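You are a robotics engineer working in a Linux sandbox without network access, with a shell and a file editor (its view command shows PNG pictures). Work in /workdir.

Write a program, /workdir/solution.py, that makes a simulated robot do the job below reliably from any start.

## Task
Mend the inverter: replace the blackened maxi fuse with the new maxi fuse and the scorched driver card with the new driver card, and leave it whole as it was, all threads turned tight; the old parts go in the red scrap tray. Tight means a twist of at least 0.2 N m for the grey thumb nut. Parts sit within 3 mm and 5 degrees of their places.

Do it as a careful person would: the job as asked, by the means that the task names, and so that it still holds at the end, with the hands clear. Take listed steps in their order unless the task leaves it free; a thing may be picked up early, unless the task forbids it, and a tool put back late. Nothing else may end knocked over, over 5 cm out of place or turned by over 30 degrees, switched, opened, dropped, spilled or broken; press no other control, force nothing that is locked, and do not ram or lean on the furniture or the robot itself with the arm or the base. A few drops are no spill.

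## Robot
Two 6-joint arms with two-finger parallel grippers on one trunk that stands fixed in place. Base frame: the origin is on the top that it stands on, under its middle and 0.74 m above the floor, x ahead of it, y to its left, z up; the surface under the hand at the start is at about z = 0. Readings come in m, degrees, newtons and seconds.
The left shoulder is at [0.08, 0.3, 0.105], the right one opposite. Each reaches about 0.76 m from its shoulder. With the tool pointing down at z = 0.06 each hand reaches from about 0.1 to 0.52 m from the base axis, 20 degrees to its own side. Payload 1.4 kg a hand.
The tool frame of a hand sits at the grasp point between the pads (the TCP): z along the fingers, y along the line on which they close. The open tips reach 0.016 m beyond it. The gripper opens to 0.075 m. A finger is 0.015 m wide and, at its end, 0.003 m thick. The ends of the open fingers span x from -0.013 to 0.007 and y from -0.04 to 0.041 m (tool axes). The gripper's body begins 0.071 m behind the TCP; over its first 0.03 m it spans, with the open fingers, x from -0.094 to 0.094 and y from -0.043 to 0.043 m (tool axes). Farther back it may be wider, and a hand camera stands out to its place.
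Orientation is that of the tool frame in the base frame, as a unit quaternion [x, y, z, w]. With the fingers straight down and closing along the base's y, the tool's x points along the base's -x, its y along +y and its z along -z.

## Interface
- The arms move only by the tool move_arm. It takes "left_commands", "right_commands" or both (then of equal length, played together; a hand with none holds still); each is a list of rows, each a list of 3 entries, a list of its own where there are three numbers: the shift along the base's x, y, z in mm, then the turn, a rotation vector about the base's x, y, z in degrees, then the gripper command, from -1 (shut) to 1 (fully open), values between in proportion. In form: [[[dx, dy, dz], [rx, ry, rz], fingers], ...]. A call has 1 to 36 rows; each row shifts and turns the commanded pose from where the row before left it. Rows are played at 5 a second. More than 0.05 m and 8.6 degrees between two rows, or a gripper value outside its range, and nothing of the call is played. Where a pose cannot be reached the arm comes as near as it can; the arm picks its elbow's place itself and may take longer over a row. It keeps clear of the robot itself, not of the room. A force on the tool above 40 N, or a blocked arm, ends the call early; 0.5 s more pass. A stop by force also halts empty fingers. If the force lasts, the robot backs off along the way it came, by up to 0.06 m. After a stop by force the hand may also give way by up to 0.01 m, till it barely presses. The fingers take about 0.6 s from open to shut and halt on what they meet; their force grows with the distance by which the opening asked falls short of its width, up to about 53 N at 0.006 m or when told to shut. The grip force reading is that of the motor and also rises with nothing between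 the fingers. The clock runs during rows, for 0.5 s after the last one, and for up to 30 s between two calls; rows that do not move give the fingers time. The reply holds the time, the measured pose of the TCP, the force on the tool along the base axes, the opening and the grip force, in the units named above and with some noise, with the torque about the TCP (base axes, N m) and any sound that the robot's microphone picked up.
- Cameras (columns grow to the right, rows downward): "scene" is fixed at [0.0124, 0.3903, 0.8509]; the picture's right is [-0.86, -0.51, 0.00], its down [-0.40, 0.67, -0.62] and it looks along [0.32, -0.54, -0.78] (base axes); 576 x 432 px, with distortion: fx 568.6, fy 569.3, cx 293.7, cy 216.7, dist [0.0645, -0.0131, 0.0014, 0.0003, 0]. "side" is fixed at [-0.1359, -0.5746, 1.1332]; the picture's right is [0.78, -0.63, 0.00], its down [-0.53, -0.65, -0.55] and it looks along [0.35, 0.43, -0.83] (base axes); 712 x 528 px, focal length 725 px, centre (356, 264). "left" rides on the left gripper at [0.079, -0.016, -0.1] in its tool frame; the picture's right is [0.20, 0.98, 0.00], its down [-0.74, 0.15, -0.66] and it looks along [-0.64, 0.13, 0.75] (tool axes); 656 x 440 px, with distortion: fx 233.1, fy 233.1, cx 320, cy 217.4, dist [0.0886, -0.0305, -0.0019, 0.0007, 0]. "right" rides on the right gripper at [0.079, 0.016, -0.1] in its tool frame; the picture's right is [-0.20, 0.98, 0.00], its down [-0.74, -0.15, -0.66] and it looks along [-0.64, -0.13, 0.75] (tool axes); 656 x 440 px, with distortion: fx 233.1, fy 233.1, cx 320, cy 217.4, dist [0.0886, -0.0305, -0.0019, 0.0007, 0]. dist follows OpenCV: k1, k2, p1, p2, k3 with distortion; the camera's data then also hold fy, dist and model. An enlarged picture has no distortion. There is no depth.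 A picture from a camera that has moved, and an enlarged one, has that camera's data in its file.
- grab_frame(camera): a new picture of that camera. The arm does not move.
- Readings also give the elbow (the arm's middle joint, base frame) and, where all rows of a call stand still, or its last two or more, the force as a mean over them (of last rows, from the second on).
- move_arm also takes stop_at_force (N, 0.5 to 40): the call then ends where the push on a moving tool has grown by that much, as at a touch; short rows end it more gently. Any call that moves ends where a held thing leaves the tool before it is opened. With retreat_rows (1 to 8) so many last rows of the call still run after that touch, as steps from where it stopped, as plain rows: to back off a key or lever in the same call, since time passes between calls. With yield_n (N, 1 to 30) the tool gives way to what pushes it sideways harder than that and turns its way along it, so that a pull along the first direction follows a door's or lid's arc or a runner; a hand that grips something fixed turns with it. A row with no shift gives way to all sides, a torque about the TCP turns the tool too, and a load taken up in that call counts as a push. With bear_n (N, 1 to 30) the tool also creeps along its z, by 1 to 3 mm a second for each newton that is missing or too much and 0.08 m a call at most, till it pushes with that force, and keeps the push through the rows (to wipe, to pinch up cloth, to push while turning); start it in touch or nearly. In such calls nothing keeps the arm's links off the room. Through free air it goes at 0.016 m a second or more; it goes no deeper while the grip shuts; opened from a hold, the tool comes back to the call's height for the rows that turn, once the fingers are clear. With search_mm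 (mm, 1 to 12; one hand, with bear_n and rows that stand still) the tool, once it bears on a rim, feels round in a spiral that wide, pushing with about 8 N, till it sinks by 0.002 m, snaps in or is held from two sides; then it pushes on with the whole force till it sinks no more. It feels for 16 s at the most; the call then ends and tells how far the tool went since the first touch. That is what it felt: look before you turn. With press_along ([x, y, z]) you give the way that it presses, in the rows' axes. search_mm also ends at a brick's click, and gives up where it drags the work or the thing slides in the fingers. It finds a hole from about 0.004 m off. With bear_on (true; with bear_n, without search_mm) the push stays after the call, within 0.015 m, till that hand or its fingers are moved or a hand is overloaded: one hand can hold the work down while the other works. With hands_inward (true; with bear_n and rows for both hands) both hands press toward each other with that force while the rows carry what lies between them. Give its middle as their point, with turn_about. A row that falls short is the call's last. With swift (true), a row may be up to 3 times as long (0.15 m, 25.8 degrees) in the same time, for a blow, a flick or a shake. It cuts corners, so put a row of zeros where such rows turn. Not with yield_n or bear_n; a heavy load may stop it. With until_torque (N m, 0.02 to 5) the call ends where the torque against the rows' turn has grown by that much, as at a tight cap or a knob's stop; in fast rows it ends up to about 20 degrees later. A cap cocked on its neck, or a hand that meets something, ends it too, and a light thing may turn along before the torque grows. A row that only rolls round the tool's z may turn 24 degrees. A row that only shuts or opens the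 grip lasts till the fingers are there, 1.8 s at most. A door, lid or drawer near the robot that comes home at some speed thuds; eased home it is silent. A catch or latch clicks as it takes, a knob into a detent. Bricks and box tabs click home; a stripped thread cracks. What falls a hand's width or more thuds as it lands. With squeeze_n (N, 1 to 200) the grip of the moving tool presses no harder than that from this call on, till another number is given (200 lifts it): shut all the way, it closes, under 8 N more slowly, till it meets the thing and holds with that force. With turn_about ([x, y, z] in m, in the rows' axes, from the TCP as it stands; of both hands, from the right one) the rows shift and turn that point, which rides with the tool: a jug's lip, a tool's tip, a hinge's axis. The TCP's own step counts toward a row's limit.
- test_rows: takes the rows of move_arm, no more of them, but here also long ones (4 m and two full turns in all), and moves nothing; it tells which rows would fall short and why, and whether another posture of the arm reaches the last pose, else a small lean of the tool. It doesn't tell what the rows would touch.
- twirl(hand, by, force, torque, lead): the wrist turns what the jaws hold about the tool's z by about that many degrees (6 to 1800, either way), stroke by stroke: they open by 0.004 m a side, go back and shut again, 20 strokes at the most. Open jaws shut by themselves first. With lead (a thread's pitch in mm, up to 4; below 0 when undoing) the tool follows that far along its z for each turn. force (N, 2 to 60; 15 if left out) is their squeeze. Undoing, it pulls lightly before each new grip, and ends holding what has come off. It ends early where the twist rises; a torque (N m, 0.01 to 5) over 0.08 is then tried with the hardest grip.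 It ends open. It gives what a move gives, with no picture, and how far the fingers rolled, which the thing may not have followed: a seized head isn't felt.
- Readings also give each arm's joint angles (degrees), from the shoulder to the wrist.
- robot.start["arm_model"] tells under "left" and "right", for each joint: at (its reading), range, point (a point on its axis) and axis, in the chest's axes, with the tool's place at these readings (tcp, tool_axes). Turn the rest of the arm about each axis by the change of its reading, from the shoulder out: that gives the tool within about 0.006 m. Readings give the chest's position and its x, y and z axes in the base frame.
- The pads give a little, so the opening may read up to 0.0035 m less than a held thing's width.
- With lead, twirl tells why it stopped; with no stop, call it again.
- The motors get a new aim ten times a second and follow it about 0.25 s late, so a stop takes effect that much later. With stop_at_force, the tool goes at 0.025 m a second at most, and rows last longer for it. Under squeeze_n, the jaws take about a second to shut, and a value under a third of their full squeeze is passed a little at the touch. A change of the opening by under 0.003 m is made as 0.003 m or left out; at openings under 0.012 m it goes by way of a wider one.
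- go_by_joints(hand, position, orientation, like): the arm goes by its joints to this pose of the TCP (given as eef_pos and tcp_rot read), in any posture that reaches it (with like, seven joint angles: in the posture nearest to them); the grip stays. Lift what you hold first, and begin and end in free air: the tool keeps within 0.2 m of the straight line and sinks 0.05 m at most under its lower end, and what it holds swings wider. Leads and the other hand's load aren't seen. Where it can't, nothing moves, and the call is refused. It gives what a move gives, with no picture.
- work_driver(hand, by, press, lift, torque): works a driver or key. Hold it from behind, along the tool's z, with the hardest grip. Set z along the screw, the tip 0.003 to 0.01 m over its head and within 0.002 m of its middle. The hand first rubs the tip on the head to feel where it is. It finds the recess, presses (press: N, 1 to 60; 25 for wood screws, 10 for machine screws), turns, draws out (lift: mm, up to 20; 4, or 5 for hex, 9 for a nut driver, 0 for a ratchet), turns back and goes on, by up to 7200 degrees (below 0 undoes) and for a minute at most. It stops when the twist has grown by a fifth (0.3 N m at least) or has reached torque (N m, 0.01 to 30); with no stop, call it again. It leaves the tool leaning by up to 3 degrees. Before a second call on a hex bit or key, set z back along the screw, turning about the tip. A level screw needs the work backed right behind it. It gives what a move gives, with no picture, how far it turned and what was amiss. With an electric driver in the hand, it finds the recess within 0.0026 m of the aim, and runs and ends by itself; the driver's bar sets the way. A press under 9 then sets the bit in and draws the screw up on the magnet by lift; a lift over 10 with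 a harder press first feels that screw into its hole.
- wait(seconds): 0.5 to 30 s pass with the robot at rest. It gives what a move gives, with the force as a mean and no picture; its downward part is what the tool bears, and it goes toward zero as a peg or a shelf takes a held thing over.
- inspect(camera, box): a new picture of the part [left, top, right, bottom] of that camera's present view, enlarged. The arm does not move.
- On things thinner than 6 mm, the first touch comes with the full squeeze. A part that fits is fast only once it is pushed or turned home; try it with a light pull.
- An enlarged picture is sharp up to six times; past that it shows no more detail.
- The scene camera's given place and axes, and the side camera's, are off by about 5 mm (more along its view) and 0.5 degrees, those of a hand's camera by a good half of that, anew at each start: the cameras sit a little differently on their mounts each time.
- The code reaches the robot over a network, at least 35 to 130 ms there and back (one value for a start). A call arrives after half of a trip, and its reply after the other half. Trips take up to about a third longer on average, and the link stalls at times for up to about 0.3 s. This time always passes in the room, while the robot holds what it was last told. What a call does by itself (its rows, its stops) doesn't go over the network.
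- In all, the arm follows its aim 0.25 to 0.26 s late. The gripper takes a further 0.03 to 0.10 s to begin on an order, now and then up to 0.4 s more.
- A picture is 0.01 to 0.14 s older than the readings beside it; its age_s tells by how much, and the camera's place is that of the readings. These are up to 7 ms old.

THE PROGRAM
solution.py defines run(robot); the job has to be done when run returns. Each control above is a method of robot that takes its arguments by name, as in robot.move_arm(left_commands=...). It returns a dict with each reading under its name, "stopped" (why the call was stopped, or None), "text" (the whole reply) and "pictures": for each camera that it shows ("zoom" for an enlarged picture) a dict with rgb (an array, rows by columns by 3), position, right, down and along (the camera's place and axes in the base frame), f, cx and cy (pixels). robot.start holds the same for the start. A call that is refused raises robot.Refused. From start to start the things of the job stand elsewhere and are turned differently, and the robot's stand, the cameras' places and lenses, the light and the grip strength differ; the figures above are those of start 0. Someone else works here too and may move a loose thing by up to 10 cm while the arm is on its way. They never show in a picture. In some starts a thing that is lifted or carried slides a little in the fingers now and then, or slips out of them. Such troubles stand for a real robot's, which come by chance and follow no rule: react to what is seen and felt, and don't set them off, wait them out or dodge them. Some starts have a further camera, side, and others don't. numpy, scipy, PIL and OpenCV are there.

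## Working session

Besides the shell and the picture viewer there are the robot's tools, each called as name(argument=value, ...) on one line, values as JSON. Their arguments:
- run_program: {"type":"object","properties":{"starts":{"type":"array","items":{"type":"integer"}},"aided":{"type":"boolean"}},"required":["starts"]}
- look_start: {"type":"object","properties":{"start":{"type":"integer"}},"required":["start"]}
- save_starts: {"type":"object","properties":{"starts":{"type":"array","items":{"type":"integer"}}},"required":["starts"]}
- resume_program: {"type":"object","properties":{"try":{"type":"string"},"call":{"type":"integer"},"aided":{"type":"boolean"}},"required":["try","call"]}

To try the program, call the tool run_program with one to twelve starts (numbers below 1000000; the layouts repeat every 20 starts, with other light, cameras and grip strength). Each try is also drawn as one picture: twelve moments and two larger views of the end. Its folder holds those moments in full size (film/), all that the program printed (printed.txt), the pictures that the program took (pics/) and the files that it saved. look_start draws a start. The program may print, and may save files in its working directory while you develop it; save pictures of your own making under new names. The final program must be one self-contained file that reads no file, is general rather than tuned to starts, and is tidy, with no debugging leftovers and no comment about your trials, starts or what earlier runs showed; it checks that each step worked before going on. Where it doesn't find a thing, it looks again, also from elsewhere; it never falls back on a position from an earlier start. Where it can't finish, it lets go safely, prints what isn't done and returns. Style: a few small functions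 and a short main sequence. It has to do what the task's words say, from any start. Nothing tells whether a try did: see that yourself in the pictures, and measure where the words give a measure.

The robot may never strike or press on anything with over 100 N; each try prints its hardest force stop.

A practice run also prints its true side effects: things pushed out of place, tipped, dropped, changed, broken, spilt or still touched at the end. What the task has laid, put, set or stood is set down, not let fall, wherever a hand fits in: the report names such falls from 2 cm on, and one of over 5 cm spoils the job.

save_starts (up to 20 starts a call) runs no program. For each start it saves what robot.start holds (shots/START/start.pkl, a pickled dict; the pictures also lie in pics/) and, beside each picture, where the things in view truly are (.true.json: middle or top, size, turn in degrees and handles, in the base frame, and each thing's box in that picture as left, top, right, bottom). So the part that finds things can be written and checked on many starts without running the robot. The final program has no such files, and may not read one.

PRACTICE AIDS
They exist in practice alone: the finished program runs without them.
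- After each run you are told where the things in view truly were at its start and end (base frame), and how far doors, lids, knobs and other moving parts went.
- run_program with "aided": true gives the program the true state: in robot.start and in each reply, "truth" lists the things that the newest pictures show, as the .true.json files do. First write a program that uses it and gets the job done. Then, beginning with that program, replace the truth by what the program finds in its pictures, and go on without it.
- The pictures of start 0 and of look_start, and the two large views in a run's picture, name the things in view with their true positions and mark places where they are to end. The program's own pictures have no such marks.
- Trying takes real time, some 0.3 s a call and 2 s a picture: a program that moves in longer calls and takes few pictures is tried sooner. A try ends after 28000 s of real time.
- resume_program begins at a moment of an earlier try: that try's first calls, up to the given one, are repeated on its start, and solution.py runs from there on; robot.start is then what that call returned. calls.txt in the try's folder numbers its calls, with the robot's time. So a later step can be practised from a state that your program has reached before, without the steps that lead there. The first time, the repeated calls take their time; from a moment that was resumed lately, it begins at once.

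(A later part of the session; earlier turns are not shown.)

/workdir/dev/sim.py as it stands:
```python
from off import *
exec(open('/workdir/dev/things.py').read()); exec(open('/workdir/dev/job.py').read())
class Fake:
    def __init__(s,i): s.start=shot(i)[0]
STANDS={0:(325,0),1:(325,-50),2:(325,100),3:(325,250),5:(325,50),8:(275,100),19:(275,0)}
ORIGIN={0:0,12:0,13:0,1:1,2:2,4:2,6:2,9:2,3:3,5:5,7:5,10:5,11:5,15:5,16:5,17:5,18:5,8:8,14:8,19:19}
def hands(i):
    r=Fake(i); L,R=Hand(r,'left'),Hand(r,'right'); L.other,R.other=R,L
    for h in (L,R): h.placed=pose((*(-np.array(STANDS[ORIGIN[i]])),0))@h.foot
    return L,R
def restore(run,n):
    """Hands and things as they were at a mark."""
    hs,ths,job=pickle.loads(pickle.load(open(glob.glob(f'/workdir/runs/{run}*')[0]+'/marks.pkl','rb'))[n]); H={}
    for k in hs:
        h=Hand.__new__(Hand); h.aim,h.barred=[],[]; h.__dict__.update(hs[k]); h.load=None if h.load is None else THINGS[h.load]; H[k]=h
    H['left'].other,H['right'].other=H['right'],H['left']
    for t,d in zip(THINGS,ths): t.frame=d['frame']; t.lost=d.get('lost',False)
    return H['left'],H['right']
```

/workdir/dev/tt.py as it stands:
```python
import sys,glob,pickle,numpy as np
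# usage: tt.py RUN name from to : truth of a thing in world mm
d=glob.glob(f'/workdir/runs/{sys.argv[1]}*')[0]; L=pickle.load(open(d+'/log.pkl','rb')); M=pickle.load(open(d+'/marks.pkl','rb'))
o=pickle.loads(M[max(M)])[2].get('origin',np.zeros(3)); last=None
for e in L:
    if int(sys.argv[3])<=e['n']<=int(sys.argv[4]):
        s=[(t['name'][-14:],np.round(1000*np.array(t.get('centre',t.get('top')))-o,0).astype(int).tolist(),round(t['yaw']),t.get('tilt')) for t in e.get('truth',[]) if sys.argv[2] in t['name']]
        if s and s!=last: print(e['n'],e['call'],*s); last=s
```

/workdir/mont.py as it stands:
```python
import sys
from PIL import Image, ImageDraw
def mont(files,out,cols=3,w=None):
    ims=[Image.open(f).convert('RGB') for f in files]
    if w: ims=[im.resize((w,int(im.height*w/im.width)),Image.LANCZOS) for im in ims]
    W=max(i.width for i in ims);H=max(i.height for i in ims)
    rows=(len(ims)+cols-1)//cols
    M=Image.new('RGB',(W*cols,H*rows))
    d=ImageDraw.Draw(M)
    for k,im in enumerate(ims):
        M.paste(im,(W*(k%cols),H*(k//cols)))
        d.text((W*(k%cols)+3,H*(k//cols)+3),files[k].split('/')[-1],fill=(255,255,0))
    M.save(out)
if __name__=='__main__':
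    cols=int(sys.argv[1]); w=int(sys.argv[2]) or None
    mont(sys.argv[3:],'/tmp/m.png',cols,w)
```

```bash
cd /workdir && export PYTHONPATH=$PYTHONPATH:/workdir/dev; sed -n '/mark 18/,$p' runs/048_start213/trace.txt | grep -E 'chose|seen|Trouble|jaws|!!' | head -50 | cut -c1-130;  python3 dev/tt.py 048_start213 "new driver" 20 320 | cut -c1-150 | uniq -f2 | head -20
```

```text
chose gap 20.0 cost 8.3 75 yaw 11 pitch 0 [-134.2 -372.2   74.9] 
22 seen new card 0.55 [-200.4 -350.4    7.3    3.9  -81.5    6.2] change [-6.7 -0.6 16. ] [  3.9 -81.5   6.2]
chose gap 2.5 cost -0.6 4 yaw 38 pitch -19 [-170.2 -309.6   12.7] (array([-25.1, -86.4,   0. ]),)
chose gap 18.7 cost 4.6 75 yaw 17 pitch 0 [-204.8 -417.8  104.9] 
37 seen new card 0.83 [-222.3 -393.2    7.6   -1.   -80.5   -1.5] change [-1.8 24.2 16. ] [ -1.  -80.5  -1.5]
chose gap 20.0 cost 8.1 75 yaw 22 pitch 0 [-180.1 -436.    74.9] 
42 seen new card 0.76 [-224.4 -391.6    7.5   -1.3  -80.7   -1.6] change [-2.   1.5 16. ] [ -1.3 -80.7  -1.6]
Trouble: the right hand has no room.
chose gap 20.0 cost 8.1 75 yaw 21 pitch 0 [-182.5 -434.7   74.9] 
49 seen new card 0.79 [-224.2 -391.7    7.5   -1.4  -80.7   -1.6] change [ 0.2 -0.2 16. ] [ -1.4 -80.7  -1.6]
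chose gap 4.0 cost -3.6 4 yaw 9 pitch -13 [-180.2 -365.7   14.3] (array([-61.9, -65.3,   0. ]),)
chose gap 20.0 cost 4.7 75 yaw 13 pitch 0 [-258.  -444.5  104.9] 
64 seen new card 0.78 [-231.4 -402.8    7.5  -24.8  -78.1  -29.4] change [39.4 32.5 16. ] [-24.8 -78.1 -29.4]
chose gap 20.0 cost 6.5 75 yaw 33 pitch -2 [-218.5 -412.   158. ] 
68 seen new card 0.84 [-228.2 -400.6    7.6  -24.2  -77.7  -29.7] change [ 3.2  2.3 16. ] [-24.2 -77.7 -29.7]
Trouble: the right hand has no room.
chose gap 20.0 cost 6.6 75 yaw 35 pitch -2 [-215.3 -409.6  158. ] 
73 seen new card 0.85 [-228.  -399.7    7.6  -24.1  -77.7  -29.7] change [ 0.2  0.9 16. ] [-24.1 -77.7 -29.7]
chose gap 3.2 cost -7.7 4 yaw -157 pitch -3 [-263.3 -415.6   15.5] (array([88.7, 15.1,  0. ]),)
78 !! move_arm right hand out of reach, approached as far as the arm can: row 7 (row 7: the arm would meet the robot's body; short
Trouble: the right arm was stopped on its way.
82 jaws 14 r p[-263.2 -425.2   22.9] F [ 0.5 -1.2  0.6] lag [-0.1  0.1  0.2  1.5  1.  -0.6] w 13.8 0.0
chose gap 4.0 cost -5.6 4 yaw 1 pitch -13 [-190.5 -375.9   14.3] (array([-52.1, -73.4,   0. ]),)
chose gap 20.0 cost 3.6 75 yaw 13 pitch 0 [-256.8 -467.5   74.9] 
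97 seen new card 0.81 [-260.6 -474.8    7.5    0.7  -80.7    2.1] change [12.  -6.8 16. ] [  0.7 -80.7   2.1]
chose gap 6.0 cost 0.0 64.0 yaw -178 pitch 35 [-247.4 -474.4   18. ] (np.float64(49.6),)
102 seen new card 0.80 [-267.4 -467.1   12.5    2.   -79.5   -0.3] change [-6.8  7.6  4.7] [ 2.3  1.2 -0.9]
109 jaws 0 r p[-254.6 -467.9   23.5] F [ 0.4 -1.2  4.8] lag [ 0.6  0.5  1.  -0.6 -0.7  0.6] w 49.2 57.9
20 move_arm ('ew driver card', [-178, -348, 4], -83, 80)
30 move_arm ('ew driver card', [-202, -391, 4], -92, 80)
31 move_arm ('ew driver card', [-202, -392, 4], -92, 80)
57 move_arm ('ew driver card', [-211, -401, 4], -102, 83)
58 move_arm ('ew driver card', [-215, -410, 4], -126, 80)
82 move_arm ('ew driver card', [-210, -415, 4], -114, 80)
90 move_arm ('ew driver card', [-238, -468, 4], -88, 80)
91 move_arm ('ew driver card', [-238, -469, 4], -88, 80)
109 move_arm ('ew driver card', [-238, -470, 4], -88, 80)
110 move_arm ('ew driver card', [-239, -468, 33], -88, 80)
```

```bash
cd /workdir && export PYTHONPATH=$PYTHONPATH:/workdir/dev && for f in core things job; do cp dev/$f.py /tmp/${f}_049.py; done; python3 dev/final.py && python3 dev/lint.py solution.py 1 | tail -5; (timeout 500 python3 dev/fake.py 3 | tail -4 | cut -c1-200 & timeout 500 python3 dev/fake.py 19 | tail -4 | cut -c1-200; wait); wc -l solution.py
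```

```text
1930 lines; longest 130 ; over 130: 0
unused ['run']
unused local seen_at {'eye', 'spread'}
get_ready True 8 1.2s | survey True 33 3.7s | take_off True 59 1.0s | take_off True 57 1.1s | take_off True 57 1.0s | take_off True 56 1.1s | lift_off True 12 0.4s | lift_off True 12 0.3s | scrap True
get_ready True 8 1.7s | survey True 31 5.8s | take_off True 58 1.2s | take_off True 56 1.0s | take_off True 58 1.2s | take_off True 56 1.2s | lift_off True 13 0.4s | lift_off True 12 0.4s | scrap True
1930 solution.py
```

run_program(starts=[220,221,222,223,224,225,226,227,228,229,230,231])

```text
start 220: the program ran to its end; ended at 1892 s after 1250 calls; force stops 0; side effects: none; picture: runs/049_start220/film.png
truly, at the start (base frame, m): inverter guard middle [0.325, 0.0, 0.069], turned -90.0 degrees; inverter cover middle [0.325, 0.0, 0.067], turned -90.0 degrees; new maxi fuse middle [0.237, -0.144, 0.013], turned -103.0 degrees; new driver card middle [0.181, -0.296, 0.007], turned 58.0 degrees; grey thumb nut middle [0.274, 0.086, 0.088], turned -90.0 degrees; grey thumb nut middle [0.376, 0.086, 0.088], turned -90.0 degrees; grey thumb nut middle [0.273, -0.086, 0.088], turned -90.0 degrees; grey thumb nut middle [0.376, -0.086, 0.088], turned -90.0 degrees; inv scrap top [0.395, -0.187, 0.012], turned 138.0 degrees; red scrap tray middle [0.395, -0.187, 0.021], turned 138.0 degrees; inverter chassis middle [0.325, 0.006, 0.048], turned -90.0 degrees; repair kit board middle [0.375, 0.0, 0.011], turned -90.0 degrees; inverter leaflet middle [0.646, -0.037, 0.133], turned -91.0 degrees
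truly, at the end (base frame, m): inverter guard middle [0.325, -0.001, 0.069], turned -90.0 degrees; inverter cover middle [0.325, 0.0, 0.067], turned -90.0 degrees; new maxi fuse middle [0.301, 0.029, 0.038], turned -90.0 degrees; new driver card middle [0.303, -0.024, 0.041], turned -90.0 degrees; grey thumb nut middle [0.273, 0.086, 0.088], turned -49.0 degrees; grey thumb nut middle [0.376, 0.086, 0.088], turned -77.0 degrees; grey thumb nut middle [0.273, -0.087, 0.088], turned -54.0 degrees; grey thumb nut middle [0.376, -0.087, 0.088], turned -104.0 degrees; blackened maxi fuse middle [0.423, -0.211, 0.017], turned -101.0 degrees; scorched driver card middle [0.377, -0.179, 0.016], turned -178.0 degrees; inv scrap top [0.395, -0.187, 0.012], turned 138.0 degrees; inverter chassis middle [0.325, 0.006, 0.048], turned -90.0 degrees; red scrap tray middle [0.395, -0.187, 0.021], turned 138.0 degrees; repair kit board middle [0.375, 0.0, 0.011], turned -90.0 degrees
The inverter is mended.

start 221: the program ran to its end; ended at 1964 s after 1255 calls; force stops 0; side effects: none; picture: runs/049_start221/film.png
truly, at the start (base frame, m): inverter guard middle [0.325, -0.05, 0.069], turned -90.0 degrees; inverter cover middle [0.325, -0.05, 0.067], turned -90.0 degrees; new maxi fuse middle [0.29, -0.186, 0.013], turned 96.0 degrees; new driver card middle [0.261, -0.348, 0.012], turned -106.0 degrees; grey thumb nut middle [0.274, 0.036, 0.088], turned -90.0 degrees; grey thumb nut middle [0.376, 0.036, 0.088], turned -90.0 degrees; grey thumb nut middle [0.273, -0.136, 0.088], turned -90.0 degrees; grey thumb nut middle [0.376, -0.136, 0.088], turned -90.0 degrees; inv scrap top [0.409, -0.252, 0.012], turned 118.0 degrees; red scrap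 tray middle [0.409, -0.252, 0.021], turned 118.0 degrees; repair kit board middle [0.375, -0.05, 0.011], turned -90.0 degrees; inverter chassis middle [0.325, -0.044, 0.048], turned -90.0 degrees; inverter leaflet middle [0.643, -0.05, 0.133], turned -90.0 degrees
truly, at the end (base frame, m): inverter guard middle [0.326, -0.05, 0.069], turned -90.0 degrees; inverter cover middle [0.325, -0.05, 0.067], turned -90.0 degrees; new maxi fuse middle [0.301, -0.021, 0.038], turned -90.0 degrees; new driver card middle [0.303, -0.074, 0.041], turned -90.0 degrees; grey thumb nut middle [0.273, 0.036, 0.088], turned -62.0 degrees; grey thumb nut middle [0.376, 0.036, 0.088], turned -93.0 degrees; grey thumb nut middle [0.274, -0.137, 0.088], turned -56.0 degrees; grey thumb nut middle [0.377, -0.137, 0.088], turned -88.0 degrees; blackened maxi fuse middle [0.426, -0.294, 0.017], turned 27.0 degrees; scorched driver card middle [0.398, -0.237, 0.016], turned 174.0 degrees; inv scrap top [0.409, -0.252, 0.012], turned 118.0 degrees; inverter chassis middle [0.325, -0.044, 0.048], turned -90.0 degrees; red scrap tray middle [0.409, -0.252, 0.021], turned 118.0 degrees; repair kit board middle [0.375, -0.05, 0.011], turned -90.0 degrees
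The inverter is mended.

start 222: the program ran to its end; ended at 2060 s after 1351 calls; force stops 0; side effects: none; picture: runs/049_start222/film.png
truly, at the start (base frame, m): inverter guard middle [0.325, 0.1, 0.069], turned -90.0 degrees; inverter cover middle [0.325, 0.1, 0.067], turned -90.0 degrees; new maxi fuse middle [0.232, -0.064, 0.013], turned -56.0 degrees; new driver card middle [0.258, -0.218, 0.012], turned 12.0 degrees; grey thumb nut middle [0.274, 0.186, 0.088], turned -90.0 degrees; grey thumb nut middle [0.376, 0.186, 0.088], turned -90.0 degrees; grey thumb nut middle [0.273, 0.014, 0.088], turned -90.0 degrees; grey thumb nut middle [0.376, 0.014, 0.088], turned -90.0 degrees; inv scrap top [0.381, -0.074, 0.012], turned -88.0 degrees; inverter chassis middle [0.325, 0.106, 0.048], turned -90.0 degrees; repair kit board middle [0.375, 0.1, 0.011], turned -90.0 degrees; red scrap tray middle [0.381, -0.074, 0.021], turned -88.0 degrees; inverter leaflet middle [0.643, 0.1, 0.133], turned -90.0 degrees
truly, at the end (base frame, m): inverter guard middle [0.325, 0.1, 0.069], turned -90.0 degrees; inverter cover middle [0.325, 0.1, 0.067], turned -90.0 degrees; new maxi fuse middle [0.301, 0.129, 0.038], turned -90.0 degrees; new driver card middle [0.303, 0.076, 0.041], turned -90.0 degrees; grey thumb nut middle [0.274, 0.186, 0.088], turned -42.0 degrees; grey thumb nut middle [0.377, 0.186, 0.088], turned -53.0 degrees; grey thumb nut middle [0.273, 0.013, 0.088], turned -41.0 degrees; grey thumb nut middle [0.376, 0.013, 0.088], turned -113.0 degrees; blackened maxi fuse middle [0.369, -0.053, 0.017], turned -53.0 degrees; scorched driver card middle [0.385, -0.111, 0.016], turned -164.0 degrees; inv scrap top [0.381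, -0.074, 0.012], turned -88.0 degrees; inverter chassis middle [0.325, 0.106, 0.048], turned -90.0 degrees; red scrap tray middle [0.381, -0.074, 0.021], turned -88.0 degrees; repair kit board middle [0.375, 0.1, 0.011], turned -90.0 degrees
The inverter is mended.

start 223: the program ran to its end; ended at 1935 s after 1245 calls; force stops 0; side effects: none; picture: runs/049_start223/film.png
truly, at the start (base frame, m): inverter guard middle [0.325, 0.25, 0.069], turned -90.0 degrees; inverter cover middle [0.325, 0.25, 0.067], turned -90.0 degrees; new maxi fuse middle [0.14, 0.119, 0.005], turned -22.0 degrees; new driver card middle [0.116, -0.05, 0.004], turned 82.0 degrees; grey thumb nut middle [0.273, 0.336, 0.088], turned -90.0 degrees; grey thumb nut middle [0.376, 0.337, 0.088], turned -90.0 degrees; grey thumb nut middle [0.273, 0.164, 0.088], turned -90.0 degrees; grey thumb nut middle [0.376, 0.164, 0.088], turned -90.0 degrees; inv scrap top [0.367, 0.074, 0.012], turned -5.0 degrees; repair kit board middle [0.375, 0.25, 0.011], turned -90.0 degrees; inverter chassis middle [0.325, 0.257, 0.048], turned -90.0 degrees; red scrap tray middle [0.367, 0.074, 0.021], turned -5.0 degrees; inverter leaflet middle [0.643, 0.25, 0.133], turned -90.0 degrees
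truly, at the end (base frame, m): inverter guard middle [0.326, 0.25, 0.069], turned -90.0 degrees; inverter cover middle [0.325, 0.25, 0.067], turned -90.0 degrees; new maxi fuse middle [0.301, 0.28, 0.038], turned -90.0 degrees; new driver card middle [0.303, 0.226, 0.041], turned -90.0 degrees; grey thumb nut middle [0.274, 0.336, 0.088], turned -61.0 degrees; grey thumb nut middle [0.377, 0.336, 0.088], turned -65.0 degrees; grey thumb nut middle [0.274, 0.163, 0.088], turned -60.0 degrees; grey thumb nut middle [0.377, 0.163, 0.088], turned -68.0 degrees; blackened maxi fuse middle [0.332, 0.074, 0.017], turned -49.0 degrees; scorched driver card middle [0.401, 0.07, 0.016], turned -149.0 degrees; inv scrap top [0.367, 0.074, 0.012], turned -5.0 degrees; inverter chassis middle [0.325, 0.256, 0.048], turned -90.0 degrees; repair kit board middle [0.375, 0.25, 0.011], turned -90.0 degrees; red scrap tray middle [0.367, 0.074, 0.021], turned -5.0 degrees
The inverter is mended.

start 224: the program ran to its end; ended at 1808 s after 1166 calls; force stops 0; side effects: none; picture: runs/049_start224/film.png
truly, at the start (base frame, m): inverter guard middle [0.325, 0.1, 0.069], turned -90.0 degrees; inverter cover middle [0.325, 0.1, 0.067], turned -90.0 degrees; new maxi fuse middle [0.151, -0.108, 0.005], turned -124.0 degrees; new driver card middle [0.128, -0.208, 0.004], turned 93.0 degrees; grey thumb nut middle [0.274, 0.186, 0.088], turned -90.0 degrees; grey thumb nut middle [0.376, 0.186, 0.088], turned -90.0 degrees; grey thumb nut middle [0.273, 0.014, 0.088], turned -90.0 degrees; grey thumb nut middle [0.376, 0.014, 0.088], turned -90.0 degrees; inv scrap top [0.349, -0.088, 0.012], turned -126.0 degrees; inverter chassis middle [0.325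, 0.106, 0.048], turned -90.0 degrees; repair kit board middle [0.375, 0.1, 0.011], turned -90.0 degrees; red scrap tray middle [0.349, -0.088, 0.021], turned -126.0 degrees; inverter leaflet middle [0.643, 0.1, 0.133], turned -90.0 degrees
truly, at the end (base frame, m): inverter guard middle [0.326, 0.101, 0.069], turned -90.0 degrees; inverter cover middle [0.326, 0.1, 0.067], turned -90.0 degrees; new maxi fuse middle [0.302, 0.13, 0.038], turned -90.0 degrees; new driver card middle [0.303, 0.076, 0.041], turned -90.0 degrees; grey thumb nut middle [0.274, 0.187, 0.088], turned -41.0 degrees; grey thumb nut middle [0.377, 0.186, 0.088], turned -167.0 degrees; grey thumb nut middle [0.274, 0.014, 0.088], turned -39.0 degrees; grey thumb nut middle [0.377, 0.013, 0.088], turned -66.0 degrees; blackened maxi fuse middle [0.329, -0.109, 0.017], turned -63.0 degrees; scorched driver card middle [0.366, -0.079, 0.016], turned -162.0 degrees; inv scrap top [0.349, -0.088, 0.012], turned -126.0 degrees; red scrap tray middle [0.349, -0.088, 0.021], turned -126.0 degrees; inverter chassis middle [0.326, 0.106, 0.048], turned -90.0 degrees; repair kit board middle [0.375, 0.1, 0.011], turned -90.0 degrees
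Trouble: the left arm was stopped on its way.
The inverter is mended.

start 225: the program ran to its end; ended at 1951 s after 1211 calls; force stops 0; side effects: none; picture: runs/049_start225/film.png
truly, at the start (base frame, m): inverter guard middle [0.325, 0.05, 0.069], turned -90.0 degrees; inverter cover middle [0.325, 0.05, 0.067], turned -90.0 degrees; new maxi fuse middle [0.123, -0.098, 0.005], turned 88.0 degrees; new driver card middle [0.234, -0.247, 0.012], turned 167.0 degrees; grey thumb nut middle [0.274, 0.136, 0.088], turned -90.0 degrees; grey thumb nut middle [0.376, 0.136, 0.088], turned -90.0 degrees; grey thumb nut middle [0.273, -0.036, 0.088], turned -90.0 degrees; grey thumb nut middle [0.376, -0.036, 0.088], turned -90.0 degrees; inv scrap top [0.357, -0.165, 0.012], turned -90.0 degrees; red scrap tray middle [0.357, -0.165, 0.021], turned -90.0 degrees; inverter chassis middle [0.325, 0.056, 0.048], turned -90.0 degrees; repair kit board middle [0.375, 0.05, 0.011], turned -90.0 degrees; inverter leaflet middle [0.643, 0.05, 0.133], turned -90.0 degrees
truly, at the end (base frame, m): inverter guard middle [0.326, 0.05, 0.069], turned -90.0 degrees; inverter cover middle [0.326, 0.05, 0.067], turned -90.0 degrees; new maxi fuse middle [0.301, 0.08, 0.038], turned -90.0 degrees; new driver card middle [0.303, 0.026, 0.041], turned -90.0 degrees; grey thumb nut middle [0.274, 0.137, 0.088], turned -43.0 degrees; grey thumb nut middle [0.377, 0.137, 0.088], turned -45.0 degrees; grey thumb nut middle [0.274, -0.036, 0.088], turned -42.0 degrees; grey thumb nut middle [0.377, -0.036, 0.088], turned -105.0 degrees; blackened maxi fuse middle [0.375, -0.188, 0.017], turned -84.0 degrees; scorched driver card middle [0.355,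 -0.136, 0.016], turned -134.0 degrees; inv scrap top [0.357, -0.165, 0.012], turned -90.0 degrees; red scrap tray middle [0.357, -0.165, 0.021], turned -90.0 degrees; inverter chassis middle [0.325, 0.057, 0.048], turned -90.0 degrees; repair kit board middle [0.375, 0.05, 0.011], turned -90.0 degrees
The inverter is mended.

start 226: the program ran to its end; ended at 2005 s after 1275 calls; force stops 0; side effects: none; picture: runs/049_start226/film.png
truly, at the start (base frame, m): inverter guard middle [0.325, 0.1, 0.069], turned -90.0 degrees; inverter cover middle [0.325, 0.1, 0.067], turned -90.0 degrees; new maxi fuse middle [0.206, -0.112, 0.012], turned -56.0 degrees; new driver card middle [0.288, -0.212, 0.012], turned -163.0 degrees; grey thumb nut middle [0.274, 0.186, 0.088], turned -90.0 degrees; grey thumb nut middle [0.376, 0.186, 0.088], turned -90.0 degrees; grey thumb nut middle [0.273, 0.014, 0.088], turned -90.0 degrees; grey thumb nut middle [0.376, 0.014, 0.088], turned -90.0 degrees; inv scrap top [0.357, -0.115, 0.012], turned -90.0 degrees; red scrap tray middle [0.357, -0.115, 0.021], turned -90.0 degrees; inverter chassis middle [0.325, 0.106, 0.048], turned -90.0 degrees; repair kit board middle [0.375, 0.1, 0.011], turned -90.0 degrees; inverter leaflet middle [0.643, 0.1, 0.133], turned -90.0 degrees
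truly, at the end (base frame, m): inverter guard middle [0.325, 0.1, 0.069], turned -90.0 degrees; inverter cover middle [0.325, 0.099, 0.067], turned -90.0 degrees; new maxi fuse middle [0.301, 0.13, 0.037], turned -90.0 degrees; grey thumb nut middle [0.274, 0.186, 0.088], turned -24.0 degrees; grey thumb nut middle [0.377, 0.186, 0.088], turned -53.0 degrees; grey thumb nut middle [0.273, 0.013, 0.088], turned -138.0 degrees; grey thumb nut middle [0.376, 0.013, 0.088], turned 37.0 degrees; blackened maxi fuse middle [0.344, -0.094, 0.017], turned -51.0 degrees; scorched driver card middle [0.36, -0.151, 0.016], turned -165.0 degrees; inv scrap top [0.357, -0.115, 0.012], turned -90.0 degrees; red scrap tray middle [0.357, -0.115, 0.021], turned -90.0 degrees; inverter chassis middle [0.325, 0.106, 0.048], turned -90.0 degrees; repair kit board middle [0.375, 0.1, 0.011], turned -90.0 degrees
The inverter is mended.

start 227: the program ran to its end; ended at 2167 s after 1373 calls; force stops 1, the hardest at 40 N; side effects: none; picture: runs/049_start227/film.png
truly, at the start (base frame, m): inverter guard middle [0.325, 0.05, 0.069], turned -90.0 degrees; inverter cover middle [0.325, 0.05, 0.067], turned -90.0 degrees; new maxi fuse middle [0.118, -0.082, 0.005], turned 138.0 degrees; new driver card middle [0.315, -0.181, 0.012], turned -63.0 degrees; grey thumb nut middle [0.274, 0.136, 0.088], turned -90.0 degrees; grey thumb nut middle [0.376, 0.136, 0.088], turned -90.0 degrees; grey thumb nut middle [0.273, -0.036, 0.088], turned -90.0 degrees; grey thumb nut middle [0.376, -0.036, 0.088], turned -90.0 degrees; inv scrap top [0.402, -0.156, 0.012], turned 82.0 degrees; red scrap tray middle [0.402, -0.156, 0.021], turned 82.0 degrees;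 inverter chassis middle [0.325, 0.056, 0.048], turned -90.0 degrees; repair kit board middle [0.375, 0.05, 0.011], turned -90.0 degrees; inverter leaflet middle [0.644, 0.067, 0.133], turned -90.0 degrees
truly, at the end (base frame, m): inverter guard middle [0.325, 0.05, 0.069], turned -90.0 degrees; inverter cover middle [0.325, 0.05, 0.067], turned -90.0 degrees; new maxi fuse middle [0.301, 0.08, 0.038], turned -90.0 degrees; new driver card middle [0.303, 0.026, 0.041], turned -90.0 degrees; grey thumb nut middle [0.274, 0.137, 0.088], turned 178.0 degrees; grey thumb nut middle [0.377, 0.136, 0.088], turned 102.0 degrees; grey thumb nut middle [0.273, -0.036, 0.088], turned -65.0 degrees; grey thumb nut middle [0.376, -0.037, 0.088], turned -1.0 degrees; blackened maxi fuse middle [0.388, -0.198, 0.017], turned -20.0 degrees; scorched driver card middle [0.409, -0.137, 0.016], turned -174.0 degrees; inv scrap top [0.402, -0.156, 0.012], turned 81.0 degrees; inverter chassis middle [0.325, 0.057, 0.048], turned -90.0 degrees; red scrap tray middle [0.402, -0.156, 0.021], turned 81.0 degrees; repair kit board middle [0.375, 0.05, 0.011], turned -90.0 degrees
Trouble: the guard has slipped from the fingers.
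The inverter is mended.

start 228: the program ran to its end; ended at 1987 s after 1293 calls; force stops 0; side effects: none; picture: runs/049_start228/film.png
truly, at the start (base frame, m): inverter guard middle [0.275, 0.1, 0.069], turned -90.0 degrees; inverter cover middle [0.275, 0.1, 0.067], turned -90.0 degrees; new maxi fuse middle [0.153, -0.056, 0.01], turned 14.0 degrees; new driver card middle [0.018, -0.137, 0.004], turned -44.0 degrees; grey thumb nut middle [0.224, 0.186, 0.088], turned -90.0 degrees; grey thumb nut middle [0.326, 0.186, 0.088], turned -90.0 degrees; grey thumb nut middle [0.223, 0.014, 0.088], turned -90.0 degrees; grey thumb nut middle [0.326, 0.014, 0.088], turned -90.0 degrees; inv scrap top [0.295, -0.104, 0.012], turned 142.0 degrees; repair kit board middle [0.325, 0.1, 0.011], turned -90.0 degrees; inverter chassis middle [0.275, 0.106, 0.048], turned -90.0 degrees; red scrap tray middle [0.295, -0.104, 0.021], turned 142.0 degrees; inverter leaflet middle [0.593, 0.1, 0.133], turned -90.0 degrees
truly, at the end (base frame, m): inverter guard middle [0.276, 0.099, 0.069], turned -90.0 degrees; inverter cover middle [0.275, 0.099, 0.067], turned -90.0 degrees; new maxi fuse middle [0.251, 0.13, 0.038], turned -90.0 degrees; new driver card middle [0.253, 0.075, 0.041], turned -90.0 degrees; grey thumb nut middle [0.224, 0.186, 0.088], turned -53.0 degrees; grey thumb nut middle [0.327, 0.186, 0.088], turned -40.0 degrees; grey thumb nut middle [0.224, 0.013, 0.088], turned -44.0 degrees; grey thumb nut middle [0.327, 0.013, 0.088], turned -64.0 degrees; blackened maxi fuse middle [0.286, -0.081, 0.017], turned -50.0 degrees; scorched driver card middle [0.305, -0.116, 0.016], turned -124.0 degrees; inv scrap top [0.295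, -0.104, 0.012], turned 142.0 degrees; red scrap tray middle [0.295, -0.104, 0.021], turned 142.0 degrees; inverter chassis middle [0.275, 0.106, 0.048], turned -90.0 degrees; repair kit board middle [0.325, 0.1, 0.011], turned -90.0 degrees
Trouble: the right arm was stopped on its way.
The inverter is mended.

start 229: the program ran to its end; ended at 1816 s after 1189 calls; force stops 0; side effects: none; picture: runs/049_start229/film.png
truly, at the start (base frame, m): inverter guard middle [0.325, 0.1, 0.069], turned -90.0 degrees; inverter cover middle [0.325, 0.1, 0.067], turned -90.0 degrees; new maxi fuse middle [0.076, -0.03, 0.005], turned 4.0 degrees; new driver card middle [0.211, -0.163, 0.012], turned 99.0 degrees; grey thumb nut middle [0.274, 0.186, 0.088], turned -90.0 degrees; grey thumb nut middle [0.376, 0.186, 0.088], turned -90.0 degrees; grey thumb nut middle [0.273, 0.014, 0.088], turned -90.0 degrees; grey thumb nut middle [0.376, 0.014, 0.088], turned -90.0 degrees; inv scrap top [0.383, -0.087, 0.012], turned -41.0 degrees; inverter chassis middle [0.325, 0.106, 0.048], turned -90.0 degrees; repair kit board middle [0.375, 0.1, 0.011], turned -90.0 degrees; red scrap tray middle [0.383, -0.087, 0.021], turned -41.0 degrees; inverter leaflet middle [0.643, 0.1, 0.133], turned -90.0 degrees
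truly, at the end (base frame, m): inverter guard middle [0.326, 0.1, 0.069], turned -90.0 degrees; inverter cover middle [0.325, 0.1, 0.067], turned -90.0 degrees; new maxi fuse middle [0.301, 0.13, 0.037], turned -90.0 degrees; new driver card middle [0.303, 0.076, 0.041], turned -90.0 degrees; grey thumb nut middle [0.274, 0.186, 0.088], turned -29.0 degrees; grey thumb nut middle [0.377, 0.186, 0.088], turned -46.0 degrees; grey thumb nut middle [0.274, 0.013, 0.088], turned -61.0 degrees; grey thumb nut middle [0.377, 0.013, 0.088], turned 17.0 degrees; blackened maxi fuse middle [0.366, -0.059, 0.017], turned -45.0 degrees; scorched driver card middle [0.405, -0.114, 0.016], turned -170.0 degrees; inv scrap top [0.383, -0.087, 0.012], turned -41.0 degrees; red scrap tray middle [0.383, -0.087, 0.021], turned -41.0 degrees; inverter chassis middle [0.325, 0.106, 0.048], turned -90.0 degrees; repair kit board middle [0.375, 0.1, 0.011], turned -90.0 degrees
Trouble: the left arm was stopped on its way.
Trouble: the right arm was stopped on its way.
The inverter is mended.

start 230: the program ran to its end; ended at 2089 s after 1426 calls; force stops 0; side effects: none; picture: runs/049_start230/film.png
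truly, at the start (base frame, m): inverter guard middle [0.325, 0.05, 0.069], turned -90.0 degrees; inverter cover middle [0.325, 0.05, 0.067], turned -90.0 degrees; new maxi fuse middle [0.287, -0.137, 0.013], turned -5.0 degrees; new driver card middle [0.19, -0.225, 0.008], turned 127.0 degrees; grey thumb nut middle [0.273, 0.136, 0.088], turned -90.0 degrees; grey thumb nut middle [0.376, 0.136, 0.088], turned -90.0 degrees; grey thumb nut middle [0.273, -0.036, 0.088], turned -90.0 degrees; grey thumb nut middle [0.376, -0.036, 0.088], turned -90.0 degrees; inv scrap top [0.381, -0.144, 0.012], turned -128.0 degrees; red scrap tray middle [0.381, -0.144, 0.021], turned -128.0 degrees; inverter chassis middle [0.325, 0.057, 0.048], turned -90.0 degrees; repair kit board middle [0.375, 0.05, 0.011], turned -90.0 degrees; inverter leaflet middle [0.643, 0.05, 0.133], turned -90.0 degrees
truly, at the end (base frame, m): inverter guard middle [0.326, 0.049, 0.069], turned -90.0 degrees; inverter cover middle [0.325, 0.049, 0.067], turned -90.0 degrees; new maxi fuse middle [0.301, 0.079, 0.038], turned -90.0 degrees; new driver card middle [0.303, 0.026, 0.041], turned -90.0 degrees; grey thumb nut middle [0.274, 0.136, 0.088], turned -85.0 degrees; grey thumb nut middle [0.377, 0.136, 0.088], turned -49.0 degrees; grey thumb nut middle [0.274, -0.037, 0.088], turned -29.0 degrees; grey thumb nut middle [0.377, -0.037, 0.088], turned -28.0 degrees; blackened maxi fuse middle [0.374, -0.156, 0.017], turned -72.0 degrees; scorched driver card middle [0.395, -0.12, 0.018], turned -128.0 degrees; inv scrap top [0.381, -0.144, 0.012], turned -128.0 degrees; red scrap tray middle [0.381, -0.144, 0.021], turned -128.0 degrees; inverter chassis middle [0.325, 0.056, 0.048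], turned -90.0 degrees; repair kit board middle [0.375, 0.05, 0.011], turned -90.0 degrees
Trouble: the fingers have missed the new fuse.
Trouble: the fingers have missed the new fuse.
Trouble: the fingers have missed the new fuse.
Trouble: the fingers have missed the new fuse.
Trouble: the fingers have missed the new fuse.
The inverter is mended.

start 231: the program ran to its end; ended at 1913 s after 1279 calls; force stops 0; side effects: none; picture: runs/049_start231/film.png
truly, at the start (base frame, m): inverter guard middle [0.325, 0.05, 0.069], turned -90.0 degrees; inverter cover middle [0.325, 0.05, 0.067], turned -90.0 degrees; new maxi fuse middle [0.292, -0.115, 0.013], turned -19.0 degrees; new driver card middle [0.232, -0.176, 0.013], turned -116.0 degrees; grey thumb nut middle [0.274, 0.136, 0.088], turned -90.0 degrees; grey thumb nut middle [0.376, 0.136, 0.088], turned -90.0 degrees; grey thumb nut middle [0.274, -0.036, 0.088], turned -90.0 degrees; grey thumb nut middle [0.376, -0.036, 0.088], turned -90.0 degrees; inv scrap top [0.408, -0.125, 0.012], turned 22.0 degrees; red scrap tray middle [0.408, -0.125, 0.021], turned 22.0 degrees; inverter chassis middle [0.325, 0.056, 0.048], turned -90.0 degrees; repair kit board middle [0.375, 0.05, 0.011], turned -90.0 degrees; inverter leaflet middle [0.643, 0.05, 0.133], turned -90.0 degrees
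truly, at the end (base frame, m): inverter guard middle [0.325, 0.049, 0.069], turned -90.0 degrees; inverter cover middle [0.325, 0.05, 0.067], turned -90.0 degrees; new maxi fuse middle [0.301, 0.079, 0.038], turned -90.0 degrees; new driver card middle [0.303, 0.026, 0.041], turned -90.0 degrees; grey thumb nut middle [0.274, 0.136, 0.088], turned -33.0 degrees; grey thumb nut middle [0.377, 0.136, 0.088], turned -130.0 degrees; grey thumb nut middle [0.273, -0.037, 0.088], turned -44.0 degrees; grey thumb nut middle [0.376, -0.037, 0.088], turned -44.0 degrees; blackened maxi fuse middle [0.377, -0.15, 0.017], turned -28.0 degrees; scorched driver card middle [0.432, -0.124, 0.016], turned -173.0 degrees; inv scrap top [0.408, -0.125, 0.012], turned 22.0 degrees; inverter chassis middle [0.325, 0.056, 0.048], turned -90.0 degrees; red scrap tray middle [0.408, -0.125, 0.021], turned 22.0 degrees; repair kit board middle [0.375, 0.05, 0.011], turned -90.0 degrees
The inverter is mended.
```

```bash
cd /workdir; cp solution.py final_049.txt; for r in 226 230 227; do echo == $r; ls runs/049_start$r/pics | grep png | wc -l; done; ls runs/049_start230/pics | grep png | awk -F_ '$1>540 && $1<900' | tr '\n' ' '
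```

```text
== 226
150
== 230
173
== 227
166
553_left.png 555_left.png 581_left.png 582_zoom.png 585_left.png 586_zoom.png 599_left.png 600_zoom.png 601_zoom.png 607_right.png 608_zoom.png 618_right.png 619_zoom.png 623_right.png 624_zoom.png 640_right.png 641_zoom.png 646_right.png 647_zoom.png 665_right.png 666_zoom.png 670_right.png 671_zoom.png 682_right.png 683_zoom.png 687_right.png 688_zoom.png 704_right.png 705_zoom.png 709_right.png 710_zoom.png 720_right.png 721_zoom.png 729_right.png 730_zoom.png 746_zoom.png 751_zoom.png 753_zoom.png 755_zoom.png 764_zoom.png 778_zoom.png 782_left.png 783_zoom.png 785_zoom.png 802_zoom.png 808_left.png 810_left.png 821_right.png 823_right.png 838_right.png 839_zoom.png 843_right.png 844_zoom.png 850_right.png 851_zoom.png 852_zoom.png 855_right.png 856_zoom.png 867_right.png 868_zoom.png 876_right.png 877_zoom.png 885_zoom.png 890_zoom.png 892_zoom.png 894_zoom.png 897_zoom.png 
```

View /workdir/runs/049_start226/film.png

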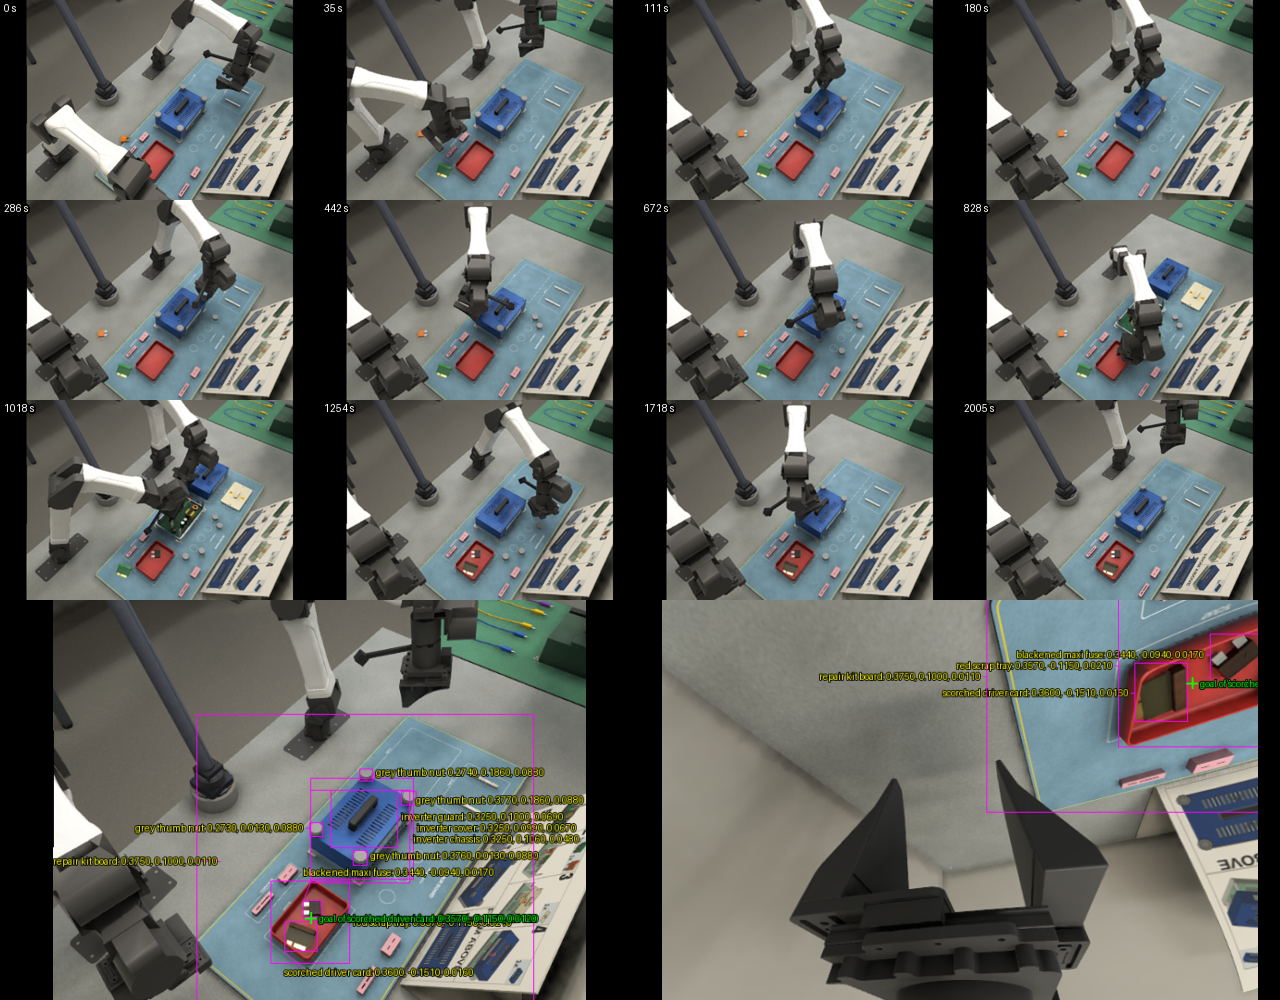

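```bash
cd /workdir && ls runs/049_start226/pics | grep png | awk -F_ '$1>850 && $1<1010' | tr '\n' ' '; R=runs/049_start230/pics; python3 mont.py 4 400 $R/608_zoom.png $R/619_zoom.png $R/624_zoom.png $R/641_zoom.png $R/646_right.png $R/647_zoom.png $R/666_zoom.png $R/671_zoom.png $R/683_zoom.png $R/688_zoom.png $R/705_zoom.png $R/710_zoom.png $R/721_zoom.png $R/729_right.png $R/730_zoom.png $R/746_zoom.png
```

```text
1001_left.png 851_zoom.png 860_left.png 861_zoom.png 866_left.png 867_zoom.png 873_left.png 874_zoom.png 886_left.png 887_zoom.png 898_left.png 899_zoom.png 901_left.png 985_left.png 986_zoom.png 998_left.png 999_zoom.png 
```

View /tmp/m.png

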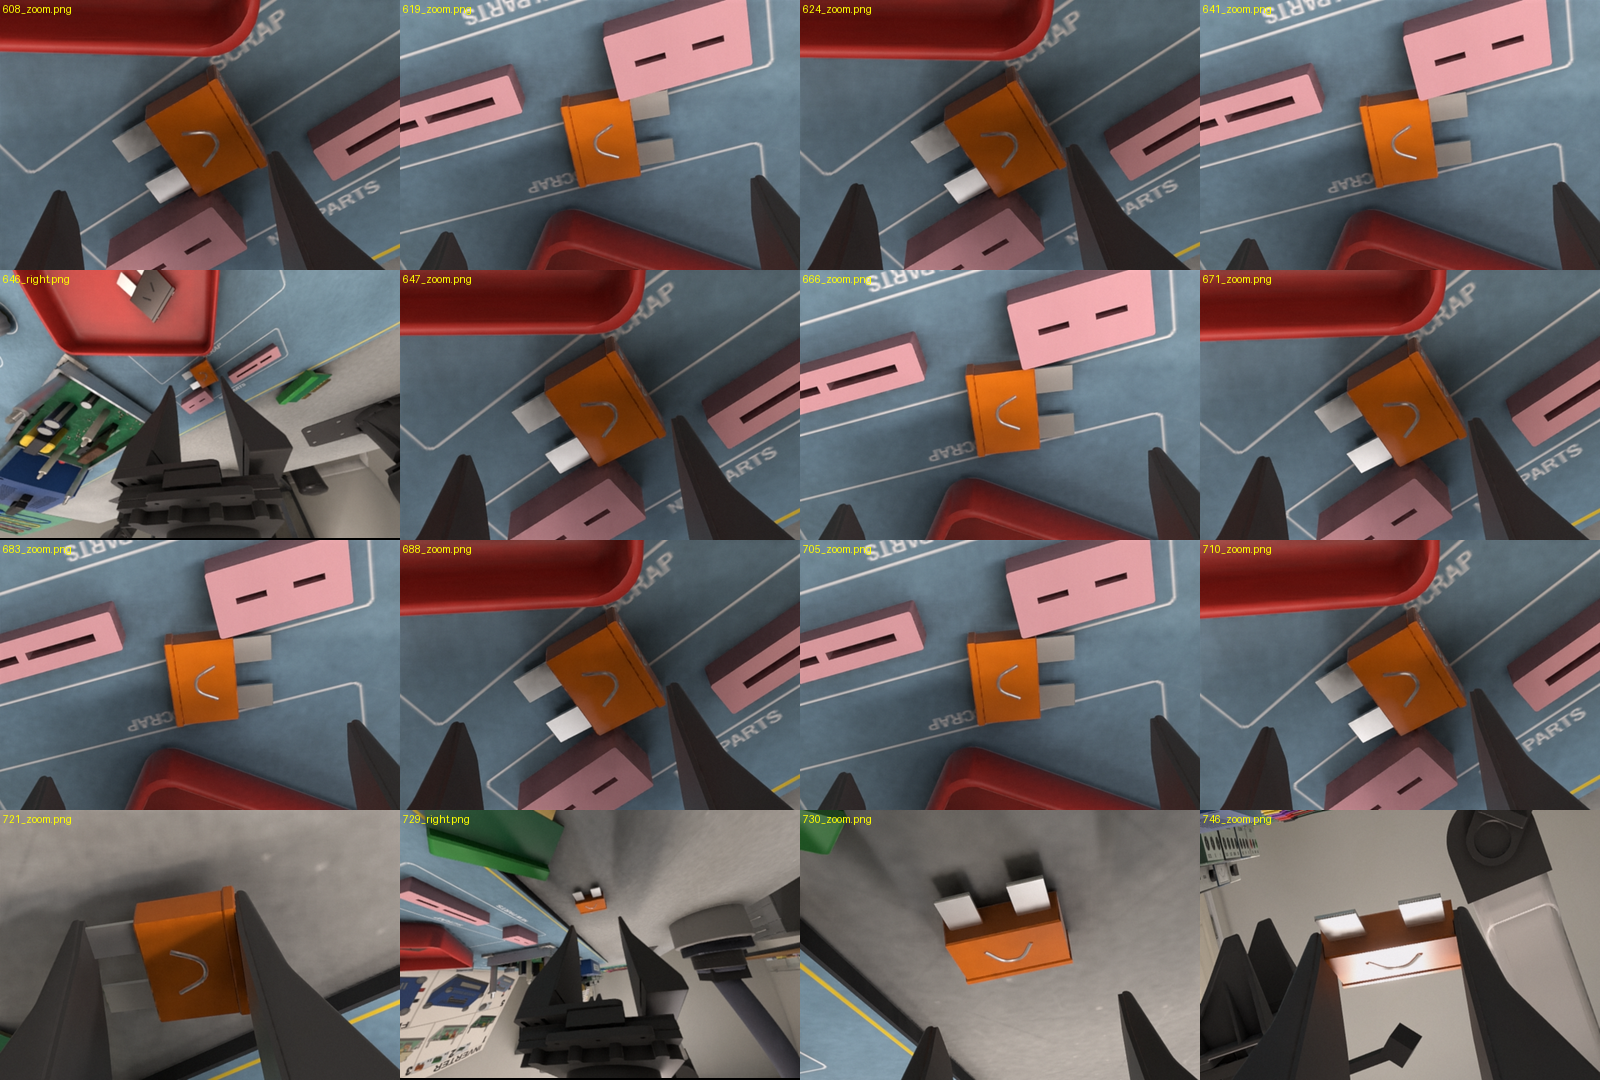

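```bash
cd /workdir && for d in runs/0[2-4]*_start{10,30,50,110,130}; do [ -f $d/trace.txt ] && { echo == $d; sed -n '/step 9 fit/,/hand_over/p' $d/trace.txt | grep -E 'chose|jaws 0|Trouble' | head -8 | cut -c1-150; }; done; echo; grep -h -A12 -E 'chose.*\((33.5|9),\)' runs/03[3-9]*/trace.txt runs/041*/trace.txt | grep -E 'jaws 0' | awk '{print $(NF-1)}' | sort -n | tr '\n' ' '; python3 mont.py 3 500 runs/049_start226/pics/860_left.png runs/049_start226/pics/866_left.png runs/049_start226/pics/851_zoom.png
```

```text
== runs/029_start50
chose gap 5.8 cost 6.4 47.5 yaw -25 pitch 20 [ -30.7 -186.8   25.2] (33.5,)
497 jaws 0 r p[ -29.9 -187.8   24.6] F [ 0.  -2.3  3.8] lag [ 0.4  0.8  0.9 -1.   0.7  0.4] w 35.3 53.5
Trouble: the fingers have missed the new fuse.
chose gap 4.3 cost 6.4 47.5 yaw -26 pitch 20 [ -29.6 -187.9   23.7] (33.5,)
512 jaws 0 r p[ -29.3 -185.6   24.6] F [ 0.  -0.1  5.3] lag [ 0.3  0.6  1.1 -1.   0.5 -0.2] w 32.7 53.2
chose gap 7.0 cost -4.9 50.7 yaw -200 pitch 19 [-164.2 -189.6   21.1] 
chose gap 5.9 cost 0.0 43.2 yaw 90 pitch 35 [-159.4 -199.9   16. ] (np.float64(28.8),)
Trouble: the right arm was stopped on its way.
== runs/039_start130
chose gap 6.0 cost 6.0 47.5 yaw -206 pitch 0 [ -31.6 -185.2   24.9] (33.5,)
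495 jaws 0 r p[ -34.7 -187.1   23.6] F [-0.2 -1.2  4.4] lag [ 0.1  0.8  0.6 -1.   0.5  0.2] w 32.8 52.7
chose gap 7.0 cost -4.8 50.800000000000004 yaw -17 pitch -0 [-170.9 -164.3   19.8] 
chose gap 6.0 cost 0.0 43.2 yaw -266 pitch 35 [-166.  -171.8   16.1] (np.float64(28.8),)
516 jaws 0 r p[-171.4 -175.9   19.4] F [-0.4 -0.8  5.2] lag [ 0.4  1.   0.8 -1.4 -0.2 -0.5] w 27.7 53.0

0.0 0.0 7.5 7.6 7.6 7.7 7.7 7.8 7.8 7.8 7.8 7.8 7.9 7.9 7.9 8.0 8.0 8.1 8.1 8.1 8.2 8.2 8.2 8.3 8.5 31.5 32.1 32.3 32.4 32.4 32.8 
```

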